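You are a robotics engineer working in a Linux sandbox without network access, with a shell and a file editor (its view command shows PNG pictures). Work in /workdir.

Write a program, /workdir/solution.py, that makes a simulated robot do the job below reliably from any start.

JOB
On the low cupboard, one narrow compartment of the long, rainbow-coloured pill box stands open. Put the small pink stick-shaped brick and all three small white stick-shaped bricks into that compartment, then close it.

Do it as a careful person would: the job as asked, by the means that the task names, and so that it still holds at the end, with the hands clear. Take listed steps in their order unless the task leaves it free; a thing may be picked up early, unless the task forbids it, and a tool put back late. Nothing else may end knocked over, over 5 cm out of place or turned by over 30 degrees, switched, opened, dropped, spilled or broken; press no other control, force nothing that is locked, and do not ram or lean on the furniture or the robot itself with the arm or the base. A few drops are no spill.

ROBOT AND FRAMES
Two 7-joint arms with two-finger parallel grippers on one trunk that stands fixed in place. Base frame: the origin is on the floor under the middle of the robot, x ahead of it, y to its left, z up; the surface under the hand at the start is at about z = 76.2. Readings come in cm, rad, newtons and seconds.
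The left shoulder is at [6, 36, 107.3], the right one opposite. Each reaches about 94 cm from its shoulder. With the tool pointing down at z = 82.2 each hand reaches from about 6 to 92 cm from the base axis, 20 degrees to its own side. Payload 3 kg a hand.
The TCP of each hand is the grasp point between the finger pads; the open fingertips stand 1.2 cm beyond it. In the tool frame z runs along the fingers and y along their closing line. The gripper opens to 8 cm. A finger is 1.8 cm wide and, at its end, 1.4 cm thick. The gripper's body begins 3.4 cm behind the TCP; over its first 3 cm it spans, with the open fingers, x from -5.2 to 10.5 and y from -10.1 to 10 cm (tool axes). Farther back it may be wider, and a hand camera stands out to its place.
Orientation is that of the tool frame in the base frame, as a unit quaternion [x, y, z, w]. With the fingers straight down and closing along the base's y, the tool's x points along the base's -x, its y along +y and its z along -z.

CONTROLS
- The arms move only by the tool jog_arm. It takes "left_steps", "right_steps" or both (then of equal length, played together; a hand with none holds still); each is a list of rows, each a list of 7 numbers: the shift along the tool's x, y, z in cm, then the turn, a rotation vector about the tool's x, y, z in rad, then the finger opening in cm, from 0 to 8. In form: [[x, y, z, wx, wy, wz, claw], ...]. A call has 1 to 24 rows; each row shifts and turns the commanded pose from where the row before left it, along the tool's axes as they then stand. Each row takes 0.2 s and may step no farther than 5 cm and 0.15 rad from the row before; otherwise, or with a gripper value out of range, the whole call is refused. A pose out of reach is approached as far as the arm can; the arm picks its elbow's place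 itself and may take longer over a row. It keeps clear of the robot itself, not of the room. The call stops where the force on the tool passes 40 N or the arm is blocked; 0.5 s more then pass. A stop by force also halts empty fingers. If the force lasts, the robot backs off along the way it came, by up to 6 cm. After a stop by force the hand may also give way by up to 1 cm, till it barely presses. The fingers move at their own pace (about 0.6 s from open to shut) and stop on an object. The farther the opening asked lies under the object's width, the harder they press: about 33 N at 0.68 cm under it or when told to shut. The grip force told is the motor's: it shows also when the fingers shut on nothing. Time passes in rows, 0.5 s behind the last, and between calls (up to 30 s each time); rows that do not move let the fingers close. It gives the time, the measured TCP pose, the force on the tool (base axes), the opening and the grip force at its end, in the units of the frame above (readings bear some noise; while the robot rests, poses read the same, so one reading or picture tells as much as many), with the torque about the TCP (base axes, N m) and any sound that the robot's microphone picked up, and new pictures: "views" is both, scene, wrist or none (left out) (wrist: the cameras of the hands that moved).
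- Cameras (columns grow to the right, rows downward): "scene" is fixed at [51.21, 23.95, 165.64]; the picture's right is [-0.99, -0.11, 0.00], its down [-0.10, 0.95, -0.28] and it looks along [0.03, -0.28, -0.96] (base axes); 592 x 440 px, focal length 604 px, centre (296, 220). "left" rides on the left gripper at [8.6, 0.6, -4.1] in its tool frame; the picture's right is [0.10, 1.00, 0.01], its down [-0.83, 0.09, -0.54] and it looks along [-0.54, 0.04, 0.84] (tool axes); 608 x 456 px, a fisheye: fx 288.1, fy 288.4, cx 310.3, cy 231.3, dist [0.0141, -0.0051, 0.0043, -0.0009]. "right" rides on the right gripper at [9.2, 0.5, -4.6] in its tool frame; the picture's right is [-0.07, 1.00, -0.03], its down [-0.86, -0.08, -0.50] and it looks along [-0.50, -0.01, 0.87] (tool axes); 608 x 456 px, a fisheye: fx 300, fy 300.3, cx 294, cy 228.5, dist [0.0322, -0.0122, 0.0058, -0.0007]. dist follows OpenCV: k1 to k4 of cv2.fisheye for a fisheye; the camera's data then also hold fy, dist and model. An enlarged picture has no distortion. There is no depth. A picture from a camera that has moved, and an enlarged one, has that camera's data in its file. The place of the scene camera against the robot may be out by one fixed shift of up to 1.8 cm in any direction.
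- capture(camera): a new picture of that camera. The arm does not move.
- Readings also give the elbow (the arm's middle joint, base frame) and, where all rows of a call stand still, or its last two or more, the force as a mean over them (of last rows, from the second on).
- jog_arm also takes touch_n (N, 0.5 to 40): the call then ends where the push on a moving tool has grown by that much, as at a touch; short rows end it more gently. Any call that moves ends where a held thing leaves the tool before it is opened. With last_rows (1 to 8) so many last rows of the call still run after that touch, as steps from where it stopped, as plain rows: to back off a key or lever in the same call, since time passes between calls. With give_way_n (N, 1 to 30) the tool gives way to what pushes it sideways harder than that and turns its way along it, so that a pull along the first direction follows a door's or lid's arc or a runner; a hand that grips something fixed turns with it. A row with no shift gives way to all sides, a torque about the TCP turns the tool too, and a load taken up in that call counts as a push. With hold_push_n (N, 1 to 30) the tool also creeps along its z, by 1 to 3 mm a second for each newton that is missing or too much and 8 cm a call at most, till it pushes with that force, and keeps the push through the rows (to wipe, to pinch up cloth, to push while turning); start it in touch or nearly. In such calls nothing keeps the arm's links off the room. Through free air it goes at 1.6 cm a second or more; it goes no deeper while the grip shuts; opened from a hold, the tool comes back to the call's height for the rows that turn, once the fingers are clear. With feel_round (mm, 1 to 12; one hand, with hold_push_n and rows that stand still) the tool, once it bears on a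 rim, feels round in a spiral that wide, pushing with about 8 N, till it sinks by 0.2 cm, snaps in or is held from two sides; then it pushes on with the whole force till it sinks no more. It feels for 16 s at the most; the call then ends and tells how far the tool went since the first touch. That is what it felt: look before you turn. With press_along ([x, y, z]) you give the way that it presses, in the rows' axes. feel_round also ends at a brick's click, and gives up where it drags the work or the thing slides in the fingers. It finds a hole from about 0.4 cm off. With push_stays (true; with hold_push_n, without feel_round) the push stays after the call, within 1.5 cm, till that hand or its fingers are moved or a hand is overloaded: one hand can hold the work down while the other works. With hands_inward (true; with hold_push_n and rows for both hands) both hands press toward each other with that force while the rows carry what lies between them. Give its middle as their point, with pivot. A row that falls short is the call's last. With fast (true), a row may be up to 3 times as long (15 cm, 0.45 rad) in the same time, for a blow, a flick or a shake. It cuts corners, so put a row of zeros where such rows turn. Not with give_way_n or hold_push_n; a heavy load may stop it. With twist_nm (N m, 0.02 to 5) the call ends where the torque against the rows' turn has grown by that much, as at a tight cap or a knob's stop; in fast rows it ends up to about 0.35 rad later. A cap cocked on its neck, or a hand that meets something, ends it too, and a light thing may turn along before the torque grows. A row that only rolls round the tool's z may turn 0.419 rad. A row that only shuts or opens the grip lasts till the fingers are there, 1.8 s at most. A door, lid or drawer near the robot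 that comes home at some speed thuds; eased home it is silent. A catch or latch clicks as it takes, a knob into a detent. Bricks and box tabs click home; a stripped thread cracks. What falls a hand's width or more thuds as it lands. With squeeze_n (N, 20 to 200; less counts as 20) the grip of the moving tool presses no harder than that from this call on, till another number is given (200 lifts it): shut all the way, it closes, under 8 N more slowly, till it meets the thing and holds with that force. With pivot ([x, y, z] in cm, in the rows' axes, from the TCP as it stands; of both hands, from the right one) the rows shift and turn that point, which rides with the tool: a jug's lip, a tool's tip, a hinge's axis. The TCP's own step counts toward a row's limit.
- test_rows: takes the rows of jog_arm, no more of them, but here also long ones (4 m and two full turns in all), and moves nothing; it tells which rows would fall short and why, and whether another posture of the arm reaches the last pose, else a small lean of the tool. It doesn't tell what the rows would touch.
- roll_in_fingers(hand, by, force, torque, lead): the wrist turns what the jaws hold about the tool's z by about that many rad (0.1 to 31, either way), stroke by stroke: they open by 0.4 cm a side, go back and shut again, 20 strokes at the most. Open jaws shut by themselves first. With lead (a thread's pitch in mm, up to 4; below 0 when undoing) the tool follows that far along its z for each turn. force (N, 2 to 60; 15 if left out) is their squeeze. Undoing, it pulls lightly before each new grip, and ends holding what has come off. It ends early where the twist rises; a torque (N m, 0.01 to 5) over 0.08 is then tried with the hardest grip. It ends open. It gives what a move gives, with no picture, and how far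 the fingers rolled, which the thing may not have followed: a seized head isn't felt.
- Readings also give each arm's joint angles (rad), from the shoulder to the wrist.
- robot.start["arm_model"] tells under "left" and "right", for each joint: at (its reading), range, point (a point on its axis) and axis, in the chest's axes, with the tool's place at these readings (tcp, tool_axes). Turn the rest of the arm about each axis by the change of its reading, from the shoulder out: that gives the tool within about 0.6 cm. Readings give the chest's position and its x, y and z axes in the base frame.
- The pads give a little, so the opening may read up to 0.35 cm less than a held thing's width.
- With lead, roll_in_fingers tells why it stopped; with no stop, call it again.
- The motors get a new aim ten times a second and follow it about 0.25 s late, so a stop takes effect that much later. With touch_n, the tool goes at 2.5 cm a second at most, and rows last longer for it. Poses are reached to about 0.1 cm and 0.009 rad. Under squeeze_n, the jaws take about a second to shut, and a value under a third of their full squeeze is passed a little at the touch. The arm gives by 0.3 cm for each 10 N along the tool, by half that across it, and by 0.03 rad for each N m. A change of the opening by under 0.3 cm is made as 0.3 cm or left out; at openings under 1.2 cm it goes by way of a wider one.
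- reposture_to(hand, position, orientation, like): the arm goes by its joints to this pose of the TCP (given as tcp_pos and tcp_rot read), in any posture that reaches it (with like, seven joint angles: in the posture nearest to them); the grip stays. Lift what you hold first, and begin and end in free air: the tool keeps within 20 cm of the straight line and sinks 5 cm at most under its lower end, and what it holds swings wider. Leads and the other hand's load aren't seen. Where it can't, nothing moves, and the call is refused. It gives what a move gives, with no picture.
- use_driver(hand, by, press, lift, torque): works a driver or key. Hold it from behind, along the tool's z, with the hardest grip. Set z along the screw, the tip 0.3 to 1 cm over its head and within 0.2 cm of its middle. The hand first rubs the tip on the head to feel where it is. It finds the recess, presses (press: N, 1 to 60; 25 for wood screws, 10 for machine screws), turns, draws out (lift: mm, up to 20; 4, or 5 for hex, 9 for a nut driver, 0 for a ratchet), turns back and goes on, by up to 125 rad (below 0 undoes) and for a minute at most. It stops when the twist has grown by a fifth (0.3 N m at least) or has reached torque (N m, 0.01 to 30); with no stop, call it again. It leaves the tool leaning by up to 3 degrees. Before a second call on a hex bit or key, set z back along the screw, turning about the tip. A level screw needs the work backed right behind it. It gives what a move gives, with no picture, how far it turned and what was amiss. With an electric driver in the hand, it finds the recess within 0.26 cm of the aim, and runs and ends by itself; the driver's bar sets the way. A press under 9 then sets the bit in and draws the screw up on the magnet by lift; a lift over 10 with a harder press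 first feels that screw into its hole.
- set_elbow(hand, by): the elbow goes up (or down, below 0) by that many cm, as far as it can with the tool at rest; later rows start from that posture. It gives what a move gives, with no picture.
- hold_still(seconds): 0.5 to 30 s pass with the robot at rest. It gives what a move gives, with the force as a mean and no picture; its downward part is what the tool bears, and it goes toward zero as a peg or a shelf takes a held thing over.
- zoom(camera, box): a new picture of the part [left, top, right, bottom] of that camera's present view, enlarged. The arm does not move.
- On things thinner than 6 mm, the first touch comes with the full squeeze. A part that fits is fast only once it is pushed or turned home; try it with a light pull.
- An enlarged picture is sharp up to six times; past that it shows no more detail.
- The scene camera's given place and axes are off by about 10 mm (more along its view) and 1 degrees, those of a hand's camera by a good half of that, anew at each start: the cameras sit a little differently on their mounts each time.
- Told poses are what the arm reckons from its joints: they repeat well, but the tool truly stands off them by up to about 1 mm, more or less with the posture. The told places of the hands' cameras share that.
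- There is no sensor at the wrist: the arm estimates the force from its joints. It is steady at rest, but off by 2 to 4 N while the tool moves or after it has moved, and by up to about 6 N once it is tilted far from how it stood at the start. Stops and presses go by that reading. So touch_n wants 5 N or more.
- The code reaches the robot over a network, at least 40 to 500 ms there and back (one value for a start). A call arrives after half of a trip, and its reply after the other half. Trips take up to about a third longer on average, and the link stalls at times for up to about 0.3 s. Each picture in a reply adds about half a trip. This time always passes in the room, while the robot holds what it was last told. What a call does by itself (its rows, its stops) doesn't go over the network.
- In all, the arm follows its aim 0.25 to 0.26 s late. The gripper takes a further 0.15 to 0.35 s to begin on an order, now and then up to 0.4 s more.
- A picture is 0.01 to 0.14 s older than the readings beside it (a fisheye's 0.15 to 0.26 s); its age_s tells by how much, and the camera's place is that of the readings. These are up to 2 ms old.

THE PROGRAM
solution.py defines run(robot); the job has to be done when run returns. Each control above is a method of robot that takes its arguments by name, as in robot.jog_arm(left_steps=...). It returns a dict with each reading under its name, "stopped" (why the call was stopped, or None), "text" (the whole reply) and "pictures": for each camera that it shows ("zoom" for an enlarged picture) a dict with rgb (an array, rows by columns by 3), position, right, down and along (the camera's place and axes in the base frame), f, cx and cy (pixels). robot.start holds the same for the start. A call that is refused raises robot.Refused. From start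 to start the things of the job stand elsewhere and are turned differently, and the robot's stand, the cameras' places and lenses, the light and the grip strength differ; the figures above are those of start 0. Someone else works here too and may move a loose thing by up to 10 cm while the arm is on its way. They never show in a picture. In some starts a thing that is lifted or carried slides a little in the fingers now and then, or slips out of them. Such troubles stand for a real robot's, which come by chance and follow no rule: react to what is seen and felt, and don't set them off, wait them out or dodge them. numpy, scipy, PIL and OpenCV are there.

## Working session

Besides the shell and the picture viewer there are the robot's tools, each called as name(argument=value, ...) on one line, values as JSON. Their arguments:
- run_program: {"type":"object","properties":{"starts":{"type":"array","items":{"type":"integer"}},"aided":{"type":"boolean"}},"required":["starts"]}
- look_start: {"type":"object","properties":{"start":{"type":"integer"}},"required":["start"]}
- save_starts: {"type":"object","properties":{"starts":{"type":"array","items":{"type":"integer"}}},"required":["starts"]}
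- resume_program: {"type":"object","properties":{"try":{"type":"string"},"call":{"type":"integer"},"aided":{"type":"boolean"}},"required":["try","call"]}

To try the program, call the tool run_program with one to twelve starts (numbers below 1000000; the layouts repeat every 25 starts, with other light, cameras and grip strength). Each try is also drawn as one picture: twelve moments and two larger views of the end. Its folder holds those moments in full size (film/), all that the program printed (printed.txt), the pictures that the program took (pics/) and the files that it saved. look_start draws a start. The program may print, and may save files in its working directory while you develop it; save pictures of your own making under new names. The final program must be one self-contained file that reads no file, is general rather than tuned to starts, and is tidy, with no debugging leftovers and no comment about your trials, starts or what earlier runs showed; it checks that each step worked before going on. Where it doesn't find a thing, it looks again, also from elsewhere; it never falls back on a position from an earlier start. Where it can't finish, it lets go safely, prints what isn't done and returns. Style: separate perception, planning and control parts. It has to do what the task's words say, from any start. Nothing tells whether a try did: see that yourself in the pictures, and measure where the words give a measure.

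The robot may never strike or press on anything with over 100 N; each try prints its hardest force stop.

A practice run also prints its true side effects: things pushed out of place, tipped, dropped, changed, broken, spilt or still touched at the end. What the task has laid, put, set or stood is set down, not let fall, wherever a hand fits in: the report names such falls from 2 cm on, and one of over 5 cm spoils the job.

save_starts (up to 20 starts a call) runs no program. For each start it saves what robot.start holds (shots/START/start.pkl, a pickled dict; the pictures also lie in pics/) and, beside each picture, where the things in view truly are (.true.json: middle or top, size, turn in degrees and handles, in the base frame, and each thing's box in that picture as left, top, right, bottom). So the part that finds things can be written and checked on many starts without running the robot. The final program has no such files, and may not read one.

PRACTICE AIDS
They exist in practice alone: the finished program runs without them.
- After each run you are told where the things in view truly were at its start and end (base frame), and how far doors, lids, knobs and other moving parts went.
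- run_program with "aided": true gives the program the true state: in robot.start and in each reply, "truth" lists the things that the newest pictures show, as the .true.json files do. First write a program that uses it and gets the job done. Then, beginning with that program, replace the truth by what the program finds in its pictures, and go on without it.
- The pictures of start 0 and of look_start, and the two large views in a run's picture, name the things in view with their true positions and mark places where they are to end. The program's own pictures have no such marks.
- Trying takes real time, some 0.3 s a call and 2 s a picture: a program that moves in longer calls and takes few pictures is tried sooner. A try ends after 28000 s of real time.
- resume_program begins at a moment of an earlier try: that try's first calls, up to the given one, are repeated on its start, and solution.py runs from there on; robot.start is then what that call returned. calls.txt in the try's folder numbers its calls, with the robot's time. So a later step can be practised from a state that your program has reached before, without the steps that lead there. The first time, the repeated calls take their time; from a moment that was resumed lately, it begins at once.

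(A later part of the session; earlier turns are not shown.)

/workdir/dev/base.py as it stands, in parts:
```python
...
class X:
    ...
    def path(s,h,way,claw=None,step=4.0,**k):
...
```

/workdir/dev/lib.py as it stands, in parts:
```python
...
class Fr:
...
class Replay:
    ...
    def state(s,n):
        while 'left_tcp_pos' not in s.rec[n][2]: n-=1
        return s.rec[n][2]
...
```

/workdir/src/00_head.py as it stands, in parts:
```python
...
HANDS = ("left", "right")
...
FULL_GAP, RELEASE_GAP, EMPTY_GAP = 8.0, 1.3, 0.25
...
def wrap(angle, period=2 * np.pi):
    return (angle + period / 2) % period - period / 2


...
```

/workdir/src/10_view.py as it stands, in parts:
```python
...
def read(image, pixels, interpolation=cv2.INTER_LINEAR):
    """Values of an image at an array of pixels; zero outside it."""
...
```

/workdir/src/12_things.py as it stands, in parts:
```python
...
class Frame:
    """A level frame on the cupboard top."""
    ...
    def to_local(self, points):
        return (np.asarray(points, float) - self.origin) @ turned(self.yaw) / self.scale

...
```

```bash
cd /workdir; cat > dev/rel.py <<'E'
exec(open('/workdir/dev/lib.py').read())
for d in sorted(sum([glob.glob('/workdir/runs/'+a+'*') for a in sys.argv[1:]],[])):
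    r=Replay(d); out=[]
    for n,(name,k,rep) in enumerate(r.rec):
        for h in HANDS:
            if name=='jog_arm' and h+'_steps' in k and 'squeeze_n' in k and k[h+'_steps'][0][6]==RELEASE_GAP and r.state(n-1)[h+'_finger_gap']<0.9:
                st=r.state(n-1); T=st.get('truth') or []; B=[t for t in T if t['name']=='parts box']; P=Fr(st,h)
                if not B: continue
                box=Frame(np.array(B[0]['top'])-[0,0,.16],np.radians(B[0]['yaw']))
                t=min([t for t in T if t['name']=='four-stud brick'],key=lambda t:np.linalg.norm(t['centre']-P.position)); l=box.to_local(t['centre'])
                out.append(f"{h[0]}({l[0]:.2f} {l[1]:.2f} {l[2]:.1f} {np.degrees(wrap(np.radians(t['yaw'])-box.yaw-np.pi/2,np.pi)):.0f}/{t['tilt']})")
    print(os.path.basename(d),*out)
E
python dev/rel.py 011 012; for f in 012_start0 012_start4 012_start12; do echo $f; grep -B8 "! take [^a]\|! take a f" runs/$f/log.txt | grep -v "route\|!.*hover\|> " | cut -c1-170; done
```

```text
011_start0 r(-0.51 -0.24 2.9 0/0) r(0.50 -0.08 2.9 0/0)
011_start1 l(-0.42 0.06 2.8 1/0) l(0.64 -0.02 2.9 0/0) r(-0.58 0.44 2.9 0/0) l(0.56 -0.08 2.9 0/0)
011_start17 r(-0.35 -0.47 2.9 0/0) r(0.74 0.30 2.8 0/0) r(-0.37 0.39 2.9 0/0) r(0.46 0.20 2.9 1/0)
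011_start19 r(-0.70 0.17 2.8 0/0) r(0.44 0.41 2.8 0/0) r(-0.57 -0.12 2.8 0/0) r(0.50 0.19 2.9 1/1)
011_start8 l(-0.41 0.18 2.9 0/0) l(0.59 0.13 2.8 0/1) l(-0.50 0.07 2.8 0/0) l(0.69 0.24 2.7 0/0)
011_start9 l(-0.51 -0.06 2.8 0/0) l(0.49 -0.14 2.8 0/0) r(-0.49 0.14 2.8 0/0) l(0.45 -0.54 2.8 0/0)
012_start0 r(-0.63 0.02 2.9 0/0) r(0.50 -0.08 2.9 0/0) l(-0.58 -0.43 2.9 0/2) l(0.53 -0.30 2.8 1/0)
012_start10 l(-0.36 0.01 2.9 1/0) l(0.61 0.15 2.9 0/0) l(-0.38 0.23 2.9 0/0) r(0.58 0.01 2.9 0/0)
012_start12 r(-0.60 0.12 2.8 0/0) r(0.50 0.08 2.6 0/0) l(-0.50 0.12 3.0 0/0) r(0.60 0.08 2.9 -1/0)
012_start15 l(-0.51 -0.02 2.9 -1/0) r(0.61 0.05 2.9 0/1) r(-0.61 -0.05 2.9 0/0) r(0.51 0.02 2.8 0/0)
012_start16 l(-0.57 0.12 2.8 0/0) l(0.56 0.30 2.8 0/0) r(-0.58 0.26 2.7 0/1) r(0.57 0.02 2.7 0/1)
012_start18 r(-0.64 -0.00 2.8 0/0) r(0.51 0.16 2.7 0/1) r(-0.64 -0.00 2.9 0/0) r(0.58 0.08 2.8 0/0)
012_start3 l(-0.64 -0.34 2.9 0/0) l(0.36 -0.23 2.8 0/0) l(-0.51 -0.01 2.8 0/0) l(0.49 0.10 2.9 0/0)
012_start4 l(-0.49 -0.08 2.8 -1/0) l(0.50 -0.06 2.8 -1/0) l(-0.43 0.13 2.8 -1/0) l(0.51 -0.63 2.8 -1/0)
012_start6 r(-0.53 0.09 2.9 0/0) r(0.53 -0.09 2.8 0/1) r(-0.46 0.39 2.9 0/0) r(0.63 0.09 2.9 0/0)
012_start0
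[77]       grips [G(right P([ 66.52 -11.65  77.62] 252 14) gap2.0 skew=10 direct=True), G(right P([ 66.53 -11.65  77.62] 262 14) gap1.6 skew=0 direct=True)]90 (0.9s)
[78]         jog r 1 [56.14, 8.72, 81.11] F [-0.2, -2.1, 0.2] gap 1.97 t 117.0  
[79]         jog r 15 [66.52, -11.66, 81.22] F [-0.7, -0.5, 0.9] gap 1.97 t 120.5  
[80]      refit_brick pink([ 66.56 -11.3   76.21] 82 q0.99 err[0.16 0.2 ] 0) (0.0s)
[81]        jog r 5 [66.61, -11.38, 78.5] F [0.3, -1.7, 0.4] gap 1.97 t 122.5  
[82]        jog r 24 [66.62, -11.35, 78.05] F [-0.7, -1.3, 0.6] gap 1.97 t 125.8 stopped in row 13 (right hand): the force on the tool changed by as much as was asked; th
[82]     settle 0.43 (0.0s)
[82]     ! take a finger came down on something beside a pink brick
012_start4
[24]      refit_brick white([69.63 18.5  76.67] 77 q1.00 err[3.23 3.2 ] -4) (0.0s)
[25]        jog l 5 [69.62, 18.48, 79.53] F [-0.6, 0.7, 1.4] gap 1.58 t 30.3  
[26]        jog l 24 [69.59, 18.49, 78.1] F [-0.8, 1.1, 0.8] gap 1.58 t 35.7  
[27]        jog l 24 [69.67, 18.49, 77.66] F [-0.4, 0.7, 0.3] gap 1.58 t 39.0 stopped in row 13 (left hand): the force on the tool changed by as much as was asked; the co
[27]     settle -0.24 (0.0s)
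[27]     refit_brick white([69.59 18.31 76.43] 78 q1.00 err[6.09 5.91] -3) (0.0s)
[28]       jog l 2 [69.5, 18.31, 77.76] F [-0.2, 2.0, -0.2] gap 1.58 t 40.0  
[29]       jog l 1 [69.54, 18.29, 77.81] F [-0.6, 1.5, 0.0] gap 0.0 t 41.2  
[29]     ! take the fingers missed a white brick
012_start12
[76]       grips [G(right P([56.12 18.15 76.73] 223 0) gap2.9 skew=30 direct=True), G(left P([71.87 17.93 76.73] 199 0) gap2.0 skew=10 direct=True)]174 (0.8s)
[77]         jog r 1 [59.43, 13.72, 80.37] F [1.0, 1.0, -1.4] gap 2.88 t 129.7  
[78]         jog r 12 [56.05, 18.13, 80.44] F [-0.9, -0.9, 0.1] gap 2.88 t 132.7  
[79]      refit_brick white([56.38 18.41 75.5 ] 74 q1.00 err[-0.12  0.01] -0) (0.0s)
[80]        jog r 5 [56.29, 18.39, 79.18] F [-0.8, 1.3, 2.0] gap 2.88 t 134.9 stopped in row 5 (right hand): the force on the tool changed by as much as was asked; the co
[80]      ! settle the right hand stopped short: stopped in row 5 (right hand): the force on the tool changed by as much as was asked; the commanded pose now lies on the 
[80]     ! take the right hand stopped short: stopped in row 5 (right hand): the force on the tool changed by as much as was asked; the commanded pose now lies on the row
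--
[112]       grips [G(left P([56.15 18.11 76.76] 93 0) gap2.4 skew=-20 direct=True), G(left P([56.15 18.07 76.86] 93 -7) gap2.4 skew=-20 direct=True)]150 (0.4s)
[113]         jog l 1 [59.02, 14.59, 80.47] F [1.2, 2.0, -1.2] gap 2.37 t 191.7  
[114]         jog l 20 [56.1, 18.09, 80.48] F [0.8, 0.6, 0.6] gap 2.37 t 196.3  
[115]      refit_brick white([56.52 18.35 75.53] 73 q0.99 err[ 0.02 -0.05] -1) (0.0s)
[116]        jog l 5 [56.57, 18.27, 79.29] F [-0.5, 2.5, 0.5] gap 2.37 t 198.3 stopped in row 4 (left hand): the force on the tool changed by as much as was asked; the co
[116]      ! settle the left hand stopped short: stopped in row 4 (left hand): the force on the tool changed by as much as was asked; the commanded pose now lies on the r
[116]     ! take the left hand stopped short: stopped in row 4 (left hand): the force on the tool changed by as much as was asked; the commanded pose now lies on the row'
```

```bash
cd /workdir; grep -B4 "! hover" runs/012_start10/log.txt | cut -c1-200; grep "find_top\|grips" runs/012_start10/log.txt | cut -c1-130; grep "fit_box \[" runs/012_start15/log.txt | head -9| cut -c1-130;  grep "grips\|calib" runs/012_start15/log.txt | cut -c1-110
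```

```text
[78]       route None (1.3s)
[78]       route None (1.3s)
[78]       route None (1.2s)
[78]       route None (1.1s)
[78]       ! hover no hand can get at a brick
[5]     find_top F([56.72  8.52 76.81] 2.0 s1.000) (0.3s)
[12]     find_top F([56.74  7.97 76.75] 2.0 s1.000) (0.4s)
[20]       grips [G(left P([65.69 24.7  77.98] 148 0) gap1.6 skew=0 direct=True), G(left P([ 39.37 -20.12  77.98] 104 0) gap1.6 sk
[39]       grips [G(left P([ 39.37 -20.12  78.14] -76 0) gap1.6 skew=0 direct=True), G(left P([ 39.37 -20.12  78.14] 104 0) gap1.6
[55]       grips [G(left P([46.77  9.31 78.15] 62 0) gap2.9 skew=30 direct=True), G(left P([46.79  9.34 78.25] 62 7) gap2.9 skew=3
[72]       grips [G(right P([ 67.93 -26.1   78.31] 140 14) gap1.6 skew=0 direct=True), G(right P([ 67.93 -26.1   78.31] 320 -14) g
[84]     find_top F([56.7  8.  76.9] 2.0 s1.000) (0.3s)
[92]       grips [G(right P([ 67.82 -26.09  78.31] 319 -14) gap1.6 skew=0 direct=True), G(right P([ 67.82 -26.09  78.31] 139 14) g
[115]     find_top F([56.71  8.03 76.88] 2.0 s1.000) (0.4s)
[5]     fit_box [F([68.98  3.69 74.97] 165.6 s1.000), 0.70]err[ 0.28 -0.01 -0.27] -0.4 (0.1s)
[14]     fit_box [F([68.92  3.82 74.92] 165.6 s1.000), 0.70]err[ 0.22  0.12 -0.32] -0.4 (0.1s)
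[35]      fit_box [F([68.59  3.48 75.23] 165.2 s0.994), 0.50]err[-0.11 -0.22 -0.01] -0.8 (0.1s)
[51]      fit_box [F([68.73  3.4  75.25] 165.1 s1.004), 0.44]err[ 0.03 -0.3   0.01] -0.9 (0.1s)
[55]      fit_box [F([68.85  3.26 75.25] 165.5 s0.994), 0.65]err[ 0.15 -0.44  0.01] -0.5 (0.1s)
[57]      fit_box [F([68.73  3.48 75.25] 165.2 s1.002), 0.48]err[ 0.03 -0.22  0.01] -0.8 (0.1s)
[61]      fit_box [F([68.84  3.26 75.25] 165.5 s0.994), 0.63]err[ 0.14 -0.44  0.01] -0.5 (0.1s)
[63]      fit_box [F([68.74  3.48 75.25] 165.3 s1.002), 0.48]err[ 0.04 -0.22  0.01] -0.7 (0.1s)
[67]      fit_box [F([68.85  3.26 75.25] 165.5 s0.994), 0.64]err[ 0.15 -0.44  0.01] -0.5 (0.1s)
[2]    calibrate left 1.00 [ 0.16 -0.43 -0.32] (0.1s)
[4]    calibrate right 1.00 [-0.18 -0.67 -0.49] (0.1s)
[22]       grips [G(left P([57.37 -1.18 76.15] 136 0) gap1.6 skew=0 direct=True), G(left P([55.87 11.86 76.15]
[41]       grips [G(left P([55.87 11.86 76.46] 95 0) gap1.6 skew=0 direct=True), G(left P([55.88 11.82 76.56] 
[95]       grips [G(left P([56.07 13.19 76.48] 90 0) gap1.6 skew=0 direct=True), G(left P([56.07 13.19 76.48] 
[150]       grips [G(left P([55.99 13.33 76.48] 90 0) gap1.6 skew=0 direct=True), G(left P([55.99 13.33 76.48]
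[170]       grips [G(right P([77.21 -9.5  76.48] 152 0) gap1.6 skew=0 direct=True), G(right P([77.21 -9.5  76.
[188]       grips [G(right P([ 78.26 -14.61  76.46] 260 0) gap1.6 skew=0 direct=True), G(right P([ 78.26 -14.6
[205]       grips [G(right P([55.98 13.34 76.48] 250 0) gap2.4 skew=20 direct=True), G(right P([55.98 13.34 76
```

```bash
cd /workdir && ls && wc -l src/*.py && ls runs 2>/dev/null | tail -30; ls dev
```

```text
dev
pics
runs
shots
solution.py
src
start0
tmp
   84 src/00_head.py
   40 src/01_pose.py
   79 src/10_view.py
   89 src/11_edges.py
  208 src/12_things.py
  104 src/13_bricks.py
   96 src/20_arm.py
   90 src/21_scene.py
  324 src/22_plan.py
  165 src/30_arms.py
  125 src/31_survey.py
  363 src/40_job.py
    4 src/90_run.py
 1771 total
006_start7
007_start2
007_start7
008_start0
008_start1
008_start11
008_start13
008_start14
008_start17
008_start19
008_start5
008_start8
008_start9
009_start8
010_start1
011_start0
011_start1
011_start17
011_start19
011_start8
011_start9
012_start0
012_start10
012_start12
012_start15
012_start16
012_start18
012_start3
012_start4
012_start6
base.py
build.py
ed.py
fing.py
hooks.py
iktest.py
kin.py
lib.py
mont.py
ortho0.py
ov.py
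rel.py
scenes.py
show.py
t.py
t10.py
t11.py
t12.py
t2.py
t3.py
t4.py
t5.py
t6.py
t7.py
t8.py
t9.py
t_cal.py
touch.py
wrap.py
```

```bash
cd /workdir && cat src/00_head.py src/01_pose.py src/10_view.py src/11_edges.py
```

```text
"""Puts the pink and the three white stick bricks into the pill box's open compartment and shuts it.

Perception calibrates each hand camera on its own finger pads and finds the cupboard top, the jar,
the pill box and the bricks. Planning picks grips and paths that keep the whole arm clear of the
wall, the jar and the open lid. Control carries them out and checks each step by sight and touch.

Lengths are in cm and angles in rad, in the base frame unless a name or comment says otherwise.
"""

import contextlib
import copy
import itertools
from dataclasses import dataclass, field, replace

import cv2
import numpy as np
from scipy.optimize import least_squares
from scipy.spatial.transform import Rotation

HANDS = ("left", "right")
CAMERAS = (*HANDS, "scene")
UP = np.array([0.0, 0.0, 1.0])
FISHEYE_LIMIT = 1.12            # widest angle from a hand camera's axis that shows anything

# The job
WANTED = {"pink": 1, "white": 3}
NOMINAL_TOP = 76.2              # first guess at the height of the cupboard top; it is then measured
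TOP_SIZE = (42.0, 90.0)         # depth and length of the cupboard top
BRICK_LENGTH, BRICK_WIDTH, BRICK_HEIGHT = 2.8, 0.7, 0.6
WALL_GAP = 0.5                  # between the top's rear edge and the wall
JAR_RADIUS, JAR_HEIGHT = 5.0, 18.0
CLUTTER_HEIGHT = 2.4            # of the trays, the scale and whatever else lies about

# The pill box in its own frame: origin on the cupboard under its middle, x from the red lid to
# the purple one, y toward the hinges.
LID_HUES = (2, 24, 52, 130, 203, 245, 295)
PITCH = 2.6
LID_HALF_WIDTH, TAB_FRONT, LID_BACK = 1.22, -2.46, 2.1
RIM_HEIGHT, LID_TOP = 2.2, 2.55
HINGE = np.array([0.0, 2.1, 2.38])
LID_LENGTH, LID_WIDE_OPEN = 4.55, np.radians(125)

# The hand in the tool frame
FINGERTIP, FINGER_HALF_WIDTH = 1.23, 0.875
HAND_CAMERA = np.array([8.8, 0.0, -4.4])
FULL_GAP, RELEASE_GAP, EMPTY_GAP = 8.0, 1.3, 0.25
SQUEEZE = 25                    # N


# ======================================================================================
# Geometry
# ======================================================================================

def wrap(angle, period=2 * np.pi):
    return (angle + period / 2) % period - period / 2


def heading(yaw):
    return np.array([np.cos(yaw), np.sin(yaw), 0.0])


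def rotation(vector):
    return Rotation.from_rotvec(vector).as_matrix()


def rotation_vector(matrix):
    return Rotation.from_matrix(matrix).as_rotvec()


def turned(yaw):
    cos, sin = np.cos(yaw), np.sin(yaw)
    return np.array([[cos, -sin, 0.0], [sin, cos, 0.0], [0.0, 0.0, 1.0]])


def at_height(xy, height):
    xy = np.asarray(xy, float)[..., :2]
    return np.concatenate([xy, np.broadcast_to(height, xy.shape[:-1])[..., None]], axis=-1)


def lattice(*ranges):
    """All combinations of the given values, one to a row."""
    return np.stack(np.meshgrid(*ranges, indexing="ij"), axis=-1).reshape(-1, len(ranges)).astype(float)


def tool_axes(yaw, lean):
    """The tool's axes, as columns, for one or many headings of its x and leans about its y."""
    cos, sin, flat, rise = np.cos(yaw), np.sin(yaw), np.cos(lean), np.sin(lean)
    axes = np.array([[cos * flat, sin, cos * rise], [sin * flat, -cos, sin * rise], [rise, 0 * rise, -flat]])
    return np.moveaxis(axes, (0, 1), (-2, -1))


@dataclass(frozen=True)
class Pose:
    """A tool pose: the TCP, the heading of the tool's x, and a lean about the closing line.

    A positive lean raises the hand camera. The yaw is not wrapped, so it tells how far the wrist
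    is wound.
    """
    position: np.ndarray
    yaw: float
    lean: float = 0.0

    @classmethod
    def of(cls, values):
        return cls(np.array(values[:3], float), float(values[3]), float(values[4]))

    @property
    def values(self):
        return np.array([*self.position, self.yaw, self.lean])

    @property
    def axes(self):
        return tool_axes(self.yaw, self.lean)

    def to_base(self, points):
        return self.position + np.asarray(points, float) @ self.axes.T

    def to_local(self, points):
        return (np.asarray(points, float) - self.position) @ self.axes

    def moved(self, shift):
        return replace(self, position=self.position + shift)


# ======================================================================================
# Perception: cameras
# ======================================================================================

class View:
    """A picture together with the camera that took it."""

    def __init__(self, picture, position=None, axes=None):
        self.rgb = np.asarray(picture["rgb"], np.float32)
        self.position = np.array(picture["position"] if position is None else position, float)
        told = [picture["right"], picture["down"], picture["along"]]
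        self.axes = np.array(told if axes is None else axes, float)
        self.focal = np.array([picture["f"], picture.get("fy", picture["f"])])
        self.centre = np.array([picture["cx"], picture["cy"]]) - 0.5
        self.dist = picture["dist"] if picture.get("model") == "fisheye" else None
        self.size = np.array(self.rgb.shape[1::-1])
        self.usable = np.ones(self.rgb.shape[:2], np.uint8)

    def project(self, points):
        """Pixels of base-frame points; those behind the camera land far outside."""
        local = (np.asarray(points, float) - self.position) @ self.axes.T
        if self.dist is None:
            gain = 1.0 / np.maximum(local[..., 2], 1e-3)
        else:
            radius = np.maximum(np.hypot(local[..., 0], local[..., 1]), 1e-9)
            angle = np.arctan2(radius, local[..., 2])
            bend = 1 + sum(k * angle ** (2 * i + 2) for i, k in enumerate(self.dist))
            gain = np.where(angle < FISHEYE_LIMIT, angle * bend, 50.0) / radius
        return np.clip(self.centre + self.focal * local[..., :2] * gain[..., None], -2e4, 2e4)

    def pixels_per_cm(self, point):
        return self.focal[0] / max((point - self.position) @ self.axes[2], 1.0)

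    def blurred(self, by, point):
        """The view with its grain smoothed away over so many cm at a point."""
        smooth = copy.copy(self)
        smooth.rgb = cv2.GaussianBlur(self.rgb, (0, 0), max(by * self.pixels_per_cm(point), 0.8))
        return smooth

    def sees(self, points):
        return read(self.usable, self.project(points), cv2.INTER_NEAREST) > 0

    def hide(self, corners):
        """Marks the part of the picture that a convex body covers as not usable."""
        pixels = self.project(corners)
        pixels = pixels[np.abs(pixels).max(axis=1) < 5000]
        if len(pixels) > 2:
            cv2.fillConvexPoly(self.usable, cv2.convexHull(pixels.astype(np.int32)), 0)


def read(image, pixels, interpolation=cv2.INTER_LINEAR):
    """Values of an image at an array of pixels; zero outside it."""
    pixels = np.asarray(pixels, np.float32)
    count = pixels.size // 2
    table = np.resize(pixels, (count // 256 + 1, 256, 2))
    values = cv2.remap(image, table, None, interpolation).reshape(-1, *image.shape[2:])
    return values[:count].reshape(pixels.shape[:-1] + image.shape[2:])


class Grid:
    """A level raster in the base frame: its columns run along x and its rows along y."""

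    def __init__(self, low, high, step):
        self.low, self.step = np.array(low[:2], float), step
        x, y = np.meshgrid(np.arange(low[0], high[0], step), np.arange(low[1], high[1], step))
        self.xy = np.dstack([x, y])

    def cells(self, xy):
        return (np.asarray(xy)[..., :2] - self.low) / self.step

    def place(self, cells):
        return self.low + np.asarray(cells) * self.step

    def picture(self, view, height):
        """A view redrawn as seen from straight above, and where it holds anything."""
        pixels = view.project(at_height(self.xy, height))
        return read(view.rgb, pixels), read(view.usable, pixels, cv2.INTER_NEAREST) > 0


def edge_probes(edges, count):
    """Points along picture edges (start, end, a point inside) and their outward normals."""
    start, end, inside = np.moveaxis(edges, -2, 0)
    normal = (end - start)[..., ::-1] * [1, -1]
    normal /= np.maximum(np.linalg.norm(normal, axis=-1, keepdims=True), 1e-9)
    normal *= np.sign(np.sum(normal * (start - inside), axis=-1, keepdims=True))
    share = np.linspace(0, 1, count)[:, None]
    return start[..., None, :] * (1 - share) + end[..., None, :] * share, normal[..., None, :]


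def fit_edges(model, images, guess, spread, reaches, least_drop, count=10):
    """Fits a model's edges to the places where images fall off from bright inside to dark outside.

    model(params) gives the edges in pixels, and images holds one image for each edge. The params
    are tied to the guess by their spread. Gives the params and the share of probes that fit.
    """
    params = guess = np.array(guess, float)
    agreeing = 0.0
    for reach in reaches:
        points, normals = edge_probes(model(params), count)
        offsets = np.linspace(-1.4, 1.4, 57) * reach
        pixels = points[:, :, None] + normals[:, :, None] * offsets[:, None]
        profile = np.array([read(image, row) for image, row in zip(images, pixels)])
        windows = np.lib.stride_tricks.sliding_window_view(profile, 17, axis=2)
        kernel = np.sin(np.linspace(0, 2 * np.pi, 19))[1:-1]
        drop = windows @ kernel / kernel[:8].sum()
        found = points + normals * offsets[8:-8][drop.argmax(axis=2)][..., None]
        sizes = np.array([image.shape[1::-1] for image in images])[:, None, None]
        inside = np.all((pixels >= 0) & (pixels <= sizes - 1), axis=(2, 3))
        weight = inside * np.clip(drop.max(axis=2) / least_drop - 0.5, 0, 1)

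        def misses(trial):
            return np.sum((edge_probes(model(trial), count)[0] - found) * normals, axis=2) * 4 / reach

        def residuals(trial):
            miss = misses(trial)
            softened = np.sign(miss) * np.sqrt(np.log1p(miss ** 2))
            return np.concatenate([(softened * weight).ravel(), (trial - guess) / spread])

        params = least_squares(residuals, params, x_scale=spread, max_nfev=15).x
        agreeing = np.sum((np.abs(misses(params)) < 2) * weight) / max(inside.sum(), inside.size / 2)
    return params, agreeing


# ======================================================================================
# Perception: where a hand camera truly sits
# ======================================================================================

def pad_edges(side, gap):
    """The edges of a black finger pad that its hand camera sees, in the tool frame."""
    x, top, tip, pad, link = FINGER_HALF_WIDTH, -0.56, 0.99, 0.937, 0.862
    edges = np.array([
        [[x, 0.15, tip], [x, 0.8, tip], [x, 0.5, 0.5]],
        [[x, pad, -0.45], [x, pad, 0.8], [x, 0.5, 0.2]],
        [[0.7, link, top], [-0.7, link, top], [0.0, 0.5, top]],
        [[-x, 0.1, top], [-x, 0.75, top], [0.0, 0.4, top]],
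        [[-x, 0.0, -0.5], [-x, 0.0, -0.15], [0.0, 0.0, -0.3]]])
    return (edges + [0, gap / 2, 0]) * [1, side, 1]


def remounted(view, correction):
    """The view with its camera shifted and turned along and about its own axes."""
    moved = copy.copy(view)
    moved.position = view.position + correction[:3] @ view.axes
    moved.axes = rotation(correction[3:]).T @ view.axes
    return moved


def fit_mounting(views, edges):
    """The correction of a hand camera that puts the pads where its close-ups of them show them."""
    darkness = [-np.log(view.rgb.mean(axis=2) + 8) + 6 for view in views]
    span = np.arange(-2.0, 2.01, 0.16)
    shifts = lattice(span, span, span[::2])
    contrast = 0.0
    for view, image, edge in zip(views, darkness, edges):
        points, normals = edge_probes(view.project(edge - (shifts @ view.axes)[:, None, None]), 4)
        blurred = cv2.GaussianBlur(image, (0, 0), 3)
        step = normals * view.focal[0] * 0.016
        inner, outer = read(blurred, points - step), read(blurred, points + step)
        contrast += np.where(outer > 0, np.clip(inner - outer, -0.6, 0.6), 0).sum(axis=(1, 2))

    def model(correction):
        return np.concatenate([remounted(v, correction).project(e) for v, e in zip(views, edges)])

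    guess = np.concatenate([shifts[contrast.argmax()], np.zeros(3)])
    images = [image for image, edge in zip(darkness, edges) for _ in edge]
    return fit_edges(model, images, guess, [1, 1, 1, 0.004, 0.004, 0.004], (18, 10, 6, 5), 0.25)
```

```bash
cd /workdir && cat src/12_things.py src/13_bricks.py
```

```text
# ======================================================================================
# Perception: colours
# ======================================================================================

def chroma(rgb):
    """Colour apart from brightness: the logarithms of red over green and of blue over green."""
    level = np.log(np.asarray(rgb, np.float32) + 3)
    return level[..., ::2] - level[..., 1:2]


def ramp(value, low, high):
    return np.clip((value - low) / (high - low), 0, 1).astype(np.float32)


def lid_likeness(rgb):
    """For each lid, how much each pixel has that lid's colour."""
    hue, saturation, value = np.moveaxis(cv2.cvtColor(rgb / 255, cv2.COLOR_RGB2HSV), -1, 0)
    maps = []
    for lid_hue in LID_HUES:
        warm = lid_hue < 90
        vivid = ramp(saturation, 0.6, 0.8) if warm else ramp(saturation, 0.25, 0.5)
        near = np.exp(-0.5 * (wrap(hue - lid_hue, 360) / (11 if warm else 19)) ** 2)
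        maps.append((vivid * near * ramp(value, 0.06, 0.12)).astype(np.float32))
    return maps


def likeness(rgb, colour, tolerance):
    """1 where a pixel has the given colour at any brightness, falling to 0 at the tolerance."""
    def shares(values):
        return (values + 2) / (values + 2).sum(axis=-1, keepdims=True)
    return ramp(np.linalg.norm(shares(rgb) - shares(colour), axis=-1), tolerance, 0.2 * tolerance)


def wood_chroma(rgb):
    """The commonest wood-like colour among some pixels."""
    rgb = rgb.reshape(-1, 3)
    rgb = rgb[::len(rgb) // 5000 + 1]
    values = chroma(rgb[(rgb.max(axis=1) > 25) & (rgb.max(axis=1) < 254)])
    values = values[(np.abs(values - [0.35, -0.5]) < [0.33, 0.4]).all(axis=1)]
    if len(values) < 10:
        return np.array([0.35, -0.5])
    seeds = values[::len(values) // 100 + 1]
    near = np.linalg.norm(values - seeds[:, None], axis=2) < 0.1
    return np.median(values[near[near.sum(axis=1).argmax()]], axis=0)


def wood_around(view, centre, radius, edge_distance=None):
    """The colour of the wood around a place; only inside the top's edge, if that is known."""
    offsets = np.linspace(-radius, radius, 50)
    points = centre + lattice(offsets, offsets, [0])
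    if edge_distance:
        points = points[edge_distance(points) > 0]
    return wood_chroma(read(view.rgb, view.project(points))[view.sees(points)])


def woodness(tint):
    """How much a colour, given relative to the cupboard's, is the cupboard's."""
    paler, other = tint @ [-0.5, 0.87], tint @ [0.87, 0.5]
    return np.exp(-0.5 * ((paler / 0.13) ** 2 + (other / 0.07) ** 2)).astype(np.float32)


# ======================================================================================
# Perception: the pill box, the cupboard top and the jar
# ======================================================================================

@dataclass(frozen=True)
class Frame:
    """A level frame on the cupboard top."""
    origin: np.ndarray
    yaw: float
    scale: float = 1.0

    def to_base(self, points):
        return self.origin + self.scale * np.asarray(points, float) @ turned(self.yaw).T

    def to_local(self, points):
        return (np.asarray(points, float) - self.origin) @ turned(self.yaw) / self.scale

    def moved(self, shift):
        return replace(self, origin=self.origin + shift)


def lid_x(index):
    return (index - len(LID_HUES) // 2) * PITCH


def spot_box(view, height):
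    """The best match for the row of coloured lids in a wide picture, and how good it is (0 to 1)."""
    grid = Grid((10, -100), (115, 100), 0.4)
    rgb, seen = grid.picture(view, height + LID_TOP)
    maps = [cv2.GaussianBlur(np.sqrt(found) * seen, (0, 0), 1.2) for found in lid_likeness(rgb)]
    cool = sum(np.sqrt(cv2.blur(found, (25, 25)) + 1e-6) for found in maps[3:])
    near = np.array(np.unravel_index(cool.argmax(), cool.shape))[::-1]
    centres = near + lattice(np.arange(-28, 29), np.arange(-28, 29))
    best = (-1.0, None)
    for yaw in np.radians(np.arange(0, 360, 4)):
        scores = sum(read(found, centres + (turned(yaw) @ [lid_x(i), y, 0])[:2] / grid.step)
                     for i, found in enumerate(maps) for y in (-1.4, 1.4)) / (2 * len(maps) - 2)
        if scores.max() > best[0]:
            best = scores.max(), Frame(at_height(grid.place(centres[scores.argmax()]), height), yaw)
    return best[1], best[0]


def lid_pixels(view, box, index, front=-1.85, back=1.85):
    points = box.to_base(lattice(lid_x(index) + np.linspace(-0.9, 0.9, 12),
                                 np.linspace(front, back, 16), [LID_TOP]))
    return read(view.rgb, view.project(points))[view.sees(points)]


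def lid_cover(view, box, index):
    """How much of the front of a compartment shows its lid's colour; None if it is out of sight."""
    pixels = lid_pixels(view, box, index, back=-1.0)
    return None if len(pixels) < 60 else float(np.mean(lid_likeness(pixels[None])[index] > 0.15))


def prism_edges(sides, middle, low, high, eye):
    """The outline that an upright prism shows to an eye: a side's foot if it is seen, else its top."""
    edges = []
    for start, end in np.asarray(sides, float):
        outward = (end - start)[::-1] * [1, -1]
        outward *= np.sign(outward @ (start - middle))
        height = low if outward @ (eye[:2] - start) > 0 else high
        edges.append(at_height([start, end, middle], height))
    return np.array(edges)


def fit_box(view, guess, height_known, reach=1.2):
    """Fits the outlines of the shut lids in a close-up. Gives the box and how well it fits."""
    smooth = cv2.GaussianBlur(view.rgb, (0, 0), 1.0)
    eye = guess.to_local(view.position)
    edges, images = [], []
    for index in range(len(LID_HUES)):
        pixels = lid_pixels(view, guess, index)
        own = pixels[lid_likeness(pixels[None])[index][0] > 0.15] if len(pixels) else []
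        if len(own) < 60 or (lid_cover(view, guess, index) or 0) < 0.3:
            continue
        x, half = lid_x(index), LID_HALF_WIDTH
        ends = [[(x - 0.9, LID_BACK), (x + 0.9, LID_BACK)], [(x - 0.5, TAB_FRONT), (x + 0.5, TAB_FRONT)]]
        flanks = [[(x + side, -1.7), (x + side, 1.7)] for side in (-half, half)]
        edges += [*prism_edges(ends, (x, 0), RIM_HEIGHT + 0.05, LID_TOP, eye),
                  *prism_edges(flanks, (x, 0), LID_TOP - 0.1, LID_TOP, eye)]
        images += [likeness(smooth, np.median(own, axis=0), 0.2)] * 4
    if len(edges) < 12:
        return guess, 0.0

    def box(params):
        return Frame(params[:3], *params[3:])

    pixels_per_cm = view.pixels_per_cm(guess.to_base([0, 0, LID_TOP]))
    spread = [3, 3, 0.002, 0.3, 0.02] if height_known else [3, 3, 1, 0.3, 0.0002]
    reaches = np.maximum(np.array([reach, 0.6 * reach, 0.4, 0.25, 0.15, 0.15]) * pixels_per_cm, 3.5)
    params, quality = fit_edges(lambda p: view.project(box(p).to_base(edges)), images,
                                [*guess.origin, guess.yaw, guess.scale], spread, reaches, 0.25, 6)
    return box(params), quality


def find_top(views, box):
    """The cupboard top's frame, with x toward the wall, from the outline of the wood around the box."""
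    grid = Grid(box.origin - 90, box.origin + 90, 0.5)
    wood, weight = 0.0, 1e-3
    for view in views:
        rgb, seen = grid.picture(view, box.origin[2])
        tint = chroma(cv2.GaussianBlur(rgb, (0, 0), 0.7)) - wood_around(view, box.origin, 15)
        wood, weight = wood + (ramp(woodness(tint), 0.05, 0.4) - 0.5) * seen, weight + seen
    wood = (wood / np.maximum(weight, 1)).astype(np.float32)
    depth, length = (int(size / grid.step) for size in TOP_SIZE)
    across, along = np.arange(-50, 50, grid.step), np.arange(-85, 85, grid.step)
    local = lattice(across, along, [0]).reshape(len(across), len(along), 3)
    best = (-np.inf, None)
    for yaw in np.radians(np.arange(-70, 70.1, 1.0)):
        sums = cv2.integral(read(wood, grid.cells(Frame(box.origin, yaw).to_base(local))))
        rows, columns = len(across) - depth - 12, len(along) - length - 12

        def total(first_row, last_row, first_column, last_column):
            def corner(row, column):
                return sums[6 + row:6 + row + rows, 6 + column:6 + column + columns]
            return (corner(last_row, last_column) - corner(first_row, last_column)
                    - corner(last_row, first_column) + corner(first_row, first_column))

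        score = (0.1 * total(0, depth, 0, length)
                 + 2 * (total(depth - 4, depth, 0, length) - total(depth, depth + 4, 0, length))
                 + total(0, depth, 0, 6) - total(0, depth, -6, 0)
                 + total(0, depth, length - 6, length) - total(0, depth, length, length + 6))
        row, column = np.unravel_index(score.argmax(), score.shape)
        if score[row, column] > best[0]:
            middle = local[row + 6 + depth // 2, column + 6 + length // 2] - [0.25, 0.25, 0]
            best = score[row, column], Frame(Frame(box.origin, yaw).to_base(middle), yaw)
    return best[1]


def find_jar(views, top):
    """The foot of the tall glass jar, found by its round yellow lid, and how clearly it shows."""
    grid = Grid(top.origin - 60, top.origin + 60, 0.4)
    on_top = (np.abs(top.to_local(at_height(grid.xy, 0))[..., :2]) < np.array(TOP_SIZE) / 2).all(axis=2)
    places = grid.xy[on_top]
    circle = np.array([heading(angle)[:2] for angle in np.radians(np.arange(0, 360, 15))])
    score = 0.0
    for view in views:
        rgb, seen = grid.picture(view, top.origin[2] + JAR_HEIGHT - 0.8)
        tint = chroma(cv2.GaussianBlur(rgb, (0, 0), 0.8)) - wood_around(view, top.origin, 18)
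        yellowness = np.where(seen, tint @ [-0.5, -0.87], np.nan).astype(np.float32)
        core, inner, outer = (read(yellowness, grid.cells(places[:, None] + radius * circle), cv2.INTER_NEAREST)
                              for radius in (JAR_RADIUS / 2, JAR_RADIUS - 0.6, JAR_RADIUS + 1.0))
        even = ramp(np.abs(inner - core), 0.2, 0.1) * ramp(core, 0.04, 0.15) * ramp(core, 1.2, 0.9)
        score = score + np.nan_to_num(even * ramp(inner - outer, 0.05, 0.2)).mean(axis=1) ** 2
    return at_height(places[score.argmax()], top.origin[2]), float(score.max())


# ======================================================================================
# Perception: bricks
# ======================================================================================

@dataclass(frozen=True, eq=False)
class Brick:
    colour: str
    frame: Frame            # origin under its middle, x along its length
    score: float = 1.0


def brick_likeness(rgb, wood):
    """For each wanted colour, how much each pixel has it; and how much it is bare wood."""
    tint = chroma(rgb) - wood
    redder, bluer = tint[..., 0], tint[..., 1]
    white = ramp(tint @ [-0.5, 0.87], 0.08, 0.26) * ramp(redder, 0.1, 0.0) * ramp(redder, -0.75, -0.6)
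    pink = ramp(redder, 0.1, 0.35) * ramp(bluer - 0.45 * redder, -0.02, 0.12)
    return {"white": white, "pink": pink}, ramp(woodness(tint), 0.05, 0.4)


def stick_scores(image, cells, yaw, step):
    """How well a stick of the brick's size, at each cell and this heading, stands out in an image."""
    def mean(xs, ys):
        return read(image, cells[:, None] + lattice(xs, ys) @ turned(yaw)[:2, :2].T / step).mean(axis=1)

    half, whole = np.array([0.2, 0.6, 1.05]), np.linspace(-1, 1, 5)
    body = np.minimum(mean(half, [-0.07, 0.07]), mean(-half, [-0.07, 0.07]))
    around = np.sort([mean([2.0, 2.4], [0]), mean([-2.0, -2.4], [0]), mean(whole, [1]), mean(whole, [-1])], axis=0)
    return body - 0.3 * around[3] - 0.8 * around[2]


def spot_bricks(view, tile, radius, wood, on_wood=True):
    """Stick-shaped patches of a wanted colour in a square around a frame, and at its height."""
    centre, reach = tile.origin, radius * np.abs(heading(tile.yaw)).sum() + 2.5
    grid = Grid(centre - reach, centre + reach, 0.1)
    points = at_height(grid.xy, centre[2])
    rgb, seen = grid.picture(view.blurred(0.04, centre), centre[2] + BRICK_HEIGHT / 2)
    colours, bare = brick_likeness(rgb, wood)
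    ground = bare if on_wood else np.ones_like(bare)
    possible = seen & (cv2.blur(ground, (31, 31)) > 0.25) & (np.abs(tile.to_local(points)) < radius).all(axis=2)
    rim = np.concatenate([lattice(np.linspace(-2, 2, 9), [-1, 1], [0]), lattice([-2, 2], [-0.5, 0, 0.5], [0])])
    bricks, yaws = [], np.radians(np.arange(0, 180, 10))
    for colour, image in colours.items():
        places = points[possible & (image > 0.4)]
        if not len(places):
            continue
        image = cv2.GaussianBlur(image, (0, 0), 1.0)
        scores = np.array([stick_scores(image, grid.cells(places), yaw, grid.step) for yaw in yaws])
        score, best_yaw = scores.max(axis=0), yaws[scores.argmax(axis=0)]
        while score.max() > 0.45:
            frame = Frame(places[score.argmax()], best_yaw[score.argmax()])
            if read(ground * seen, grid.cells(frame.to_base(rim))).mean() > 0.35:
                bricks.append(Brick(colour, frame, float(score.max())))
            score[(np.abs(frame.to_local(places)) < [1.85, 0.8, 1]).all(axis=1)] = 0
    return bricks


def fit_brick(view, brick, wood):
    """Fits a lying brick's outline in a close-up. Its score falls by the share that does not fit."""
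    image = brick_likeness(view.blurred(0.025, brick.frame.origin).rgb, wood)[0][brick.colour]
    x, y, foot = BRICK_LENGTH / 2, BRICK_WIDTH / 2, brick.frame.origin[2]
    sides = ([[(-x + 0.15, s * y), (x - 0.15, s * y)] for s in (-1, 1)]
             + [[(s * x, -y + 0.1), (s * x, y - 0.1)] for s in (-1, 1)])
    edges = prism_edges(sides, (0, 0), 0.0, 0.47, brick.frame.to_local(view.position))

    def frame(params):
        return Frame(at_height(params[:2], foot), params[2])

    reaches = np.maximum(np.array([0.45, 0.3, 0.22]) * view.pixels_per_cm(brick.frame.origin), 3.5)
    params, quality = fit_edges(lambda p: view.project(frame(p).to_base(edges)), [image] * 4,
                                [*brick.frame.origin[:2], brick.frame.yaw], [1, 1, 0.5], reaches, 0.3)
    return Brick(brick.colour, frame(params), brick.score * quality)


def same_place(one, other):
    return np.linalg.norm((one.origin - other.origin)[:2]) < 1.5 and abs(wrap(one.yaw - other.yaw, np.pi)) < 0.3


def distinct(bricks):
    """The clear ones among some bricks, the clearest first, without second sightings of the same one."""
    kept = []
    for brick in sorted(bricks, key=lambda found: -found.score):
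        if brick.score > 0.55 and not any(same_place(brick.frame, other.frame) for other in kept):
            kept.append(brick)
    return kept


def bare_wood(view, grid, centre, wood):
    """Where on a grid a view shows the bare cupboard top."""
    rgb, seen = grid.picture(view.blurred(0.1, centre), centre[2])
    return ((brick_likeness(rgb, wood)[1] > 0.1) & seen).astype(np.uint8)


def free_room(bare, grid, scene):
    """For each cell, the signed distance to the nearest thing on the top other than the job's bricks."""
    points = at_height(grid.xy, scene.height)
    taken = (bare == 0) & (scene.edge_distance(points) > 1)
    for brick in scene.bricks:
        taken &= (np.abs(brick.frame.to_local(points)) > [2.1, 1.1, 9]).any(axis=2)
    taken = cv2.morphologyEx(taken.astype(np.uint8), cv2.MORPH_OPEN, np.ones((3, 3), np.uint8))
    outside, inside = (cv2.distanceTransform(part, cv2.DIST_L2, 5) for part in (1 - taken, taken))
    return (outside - inside) * grid.step
```

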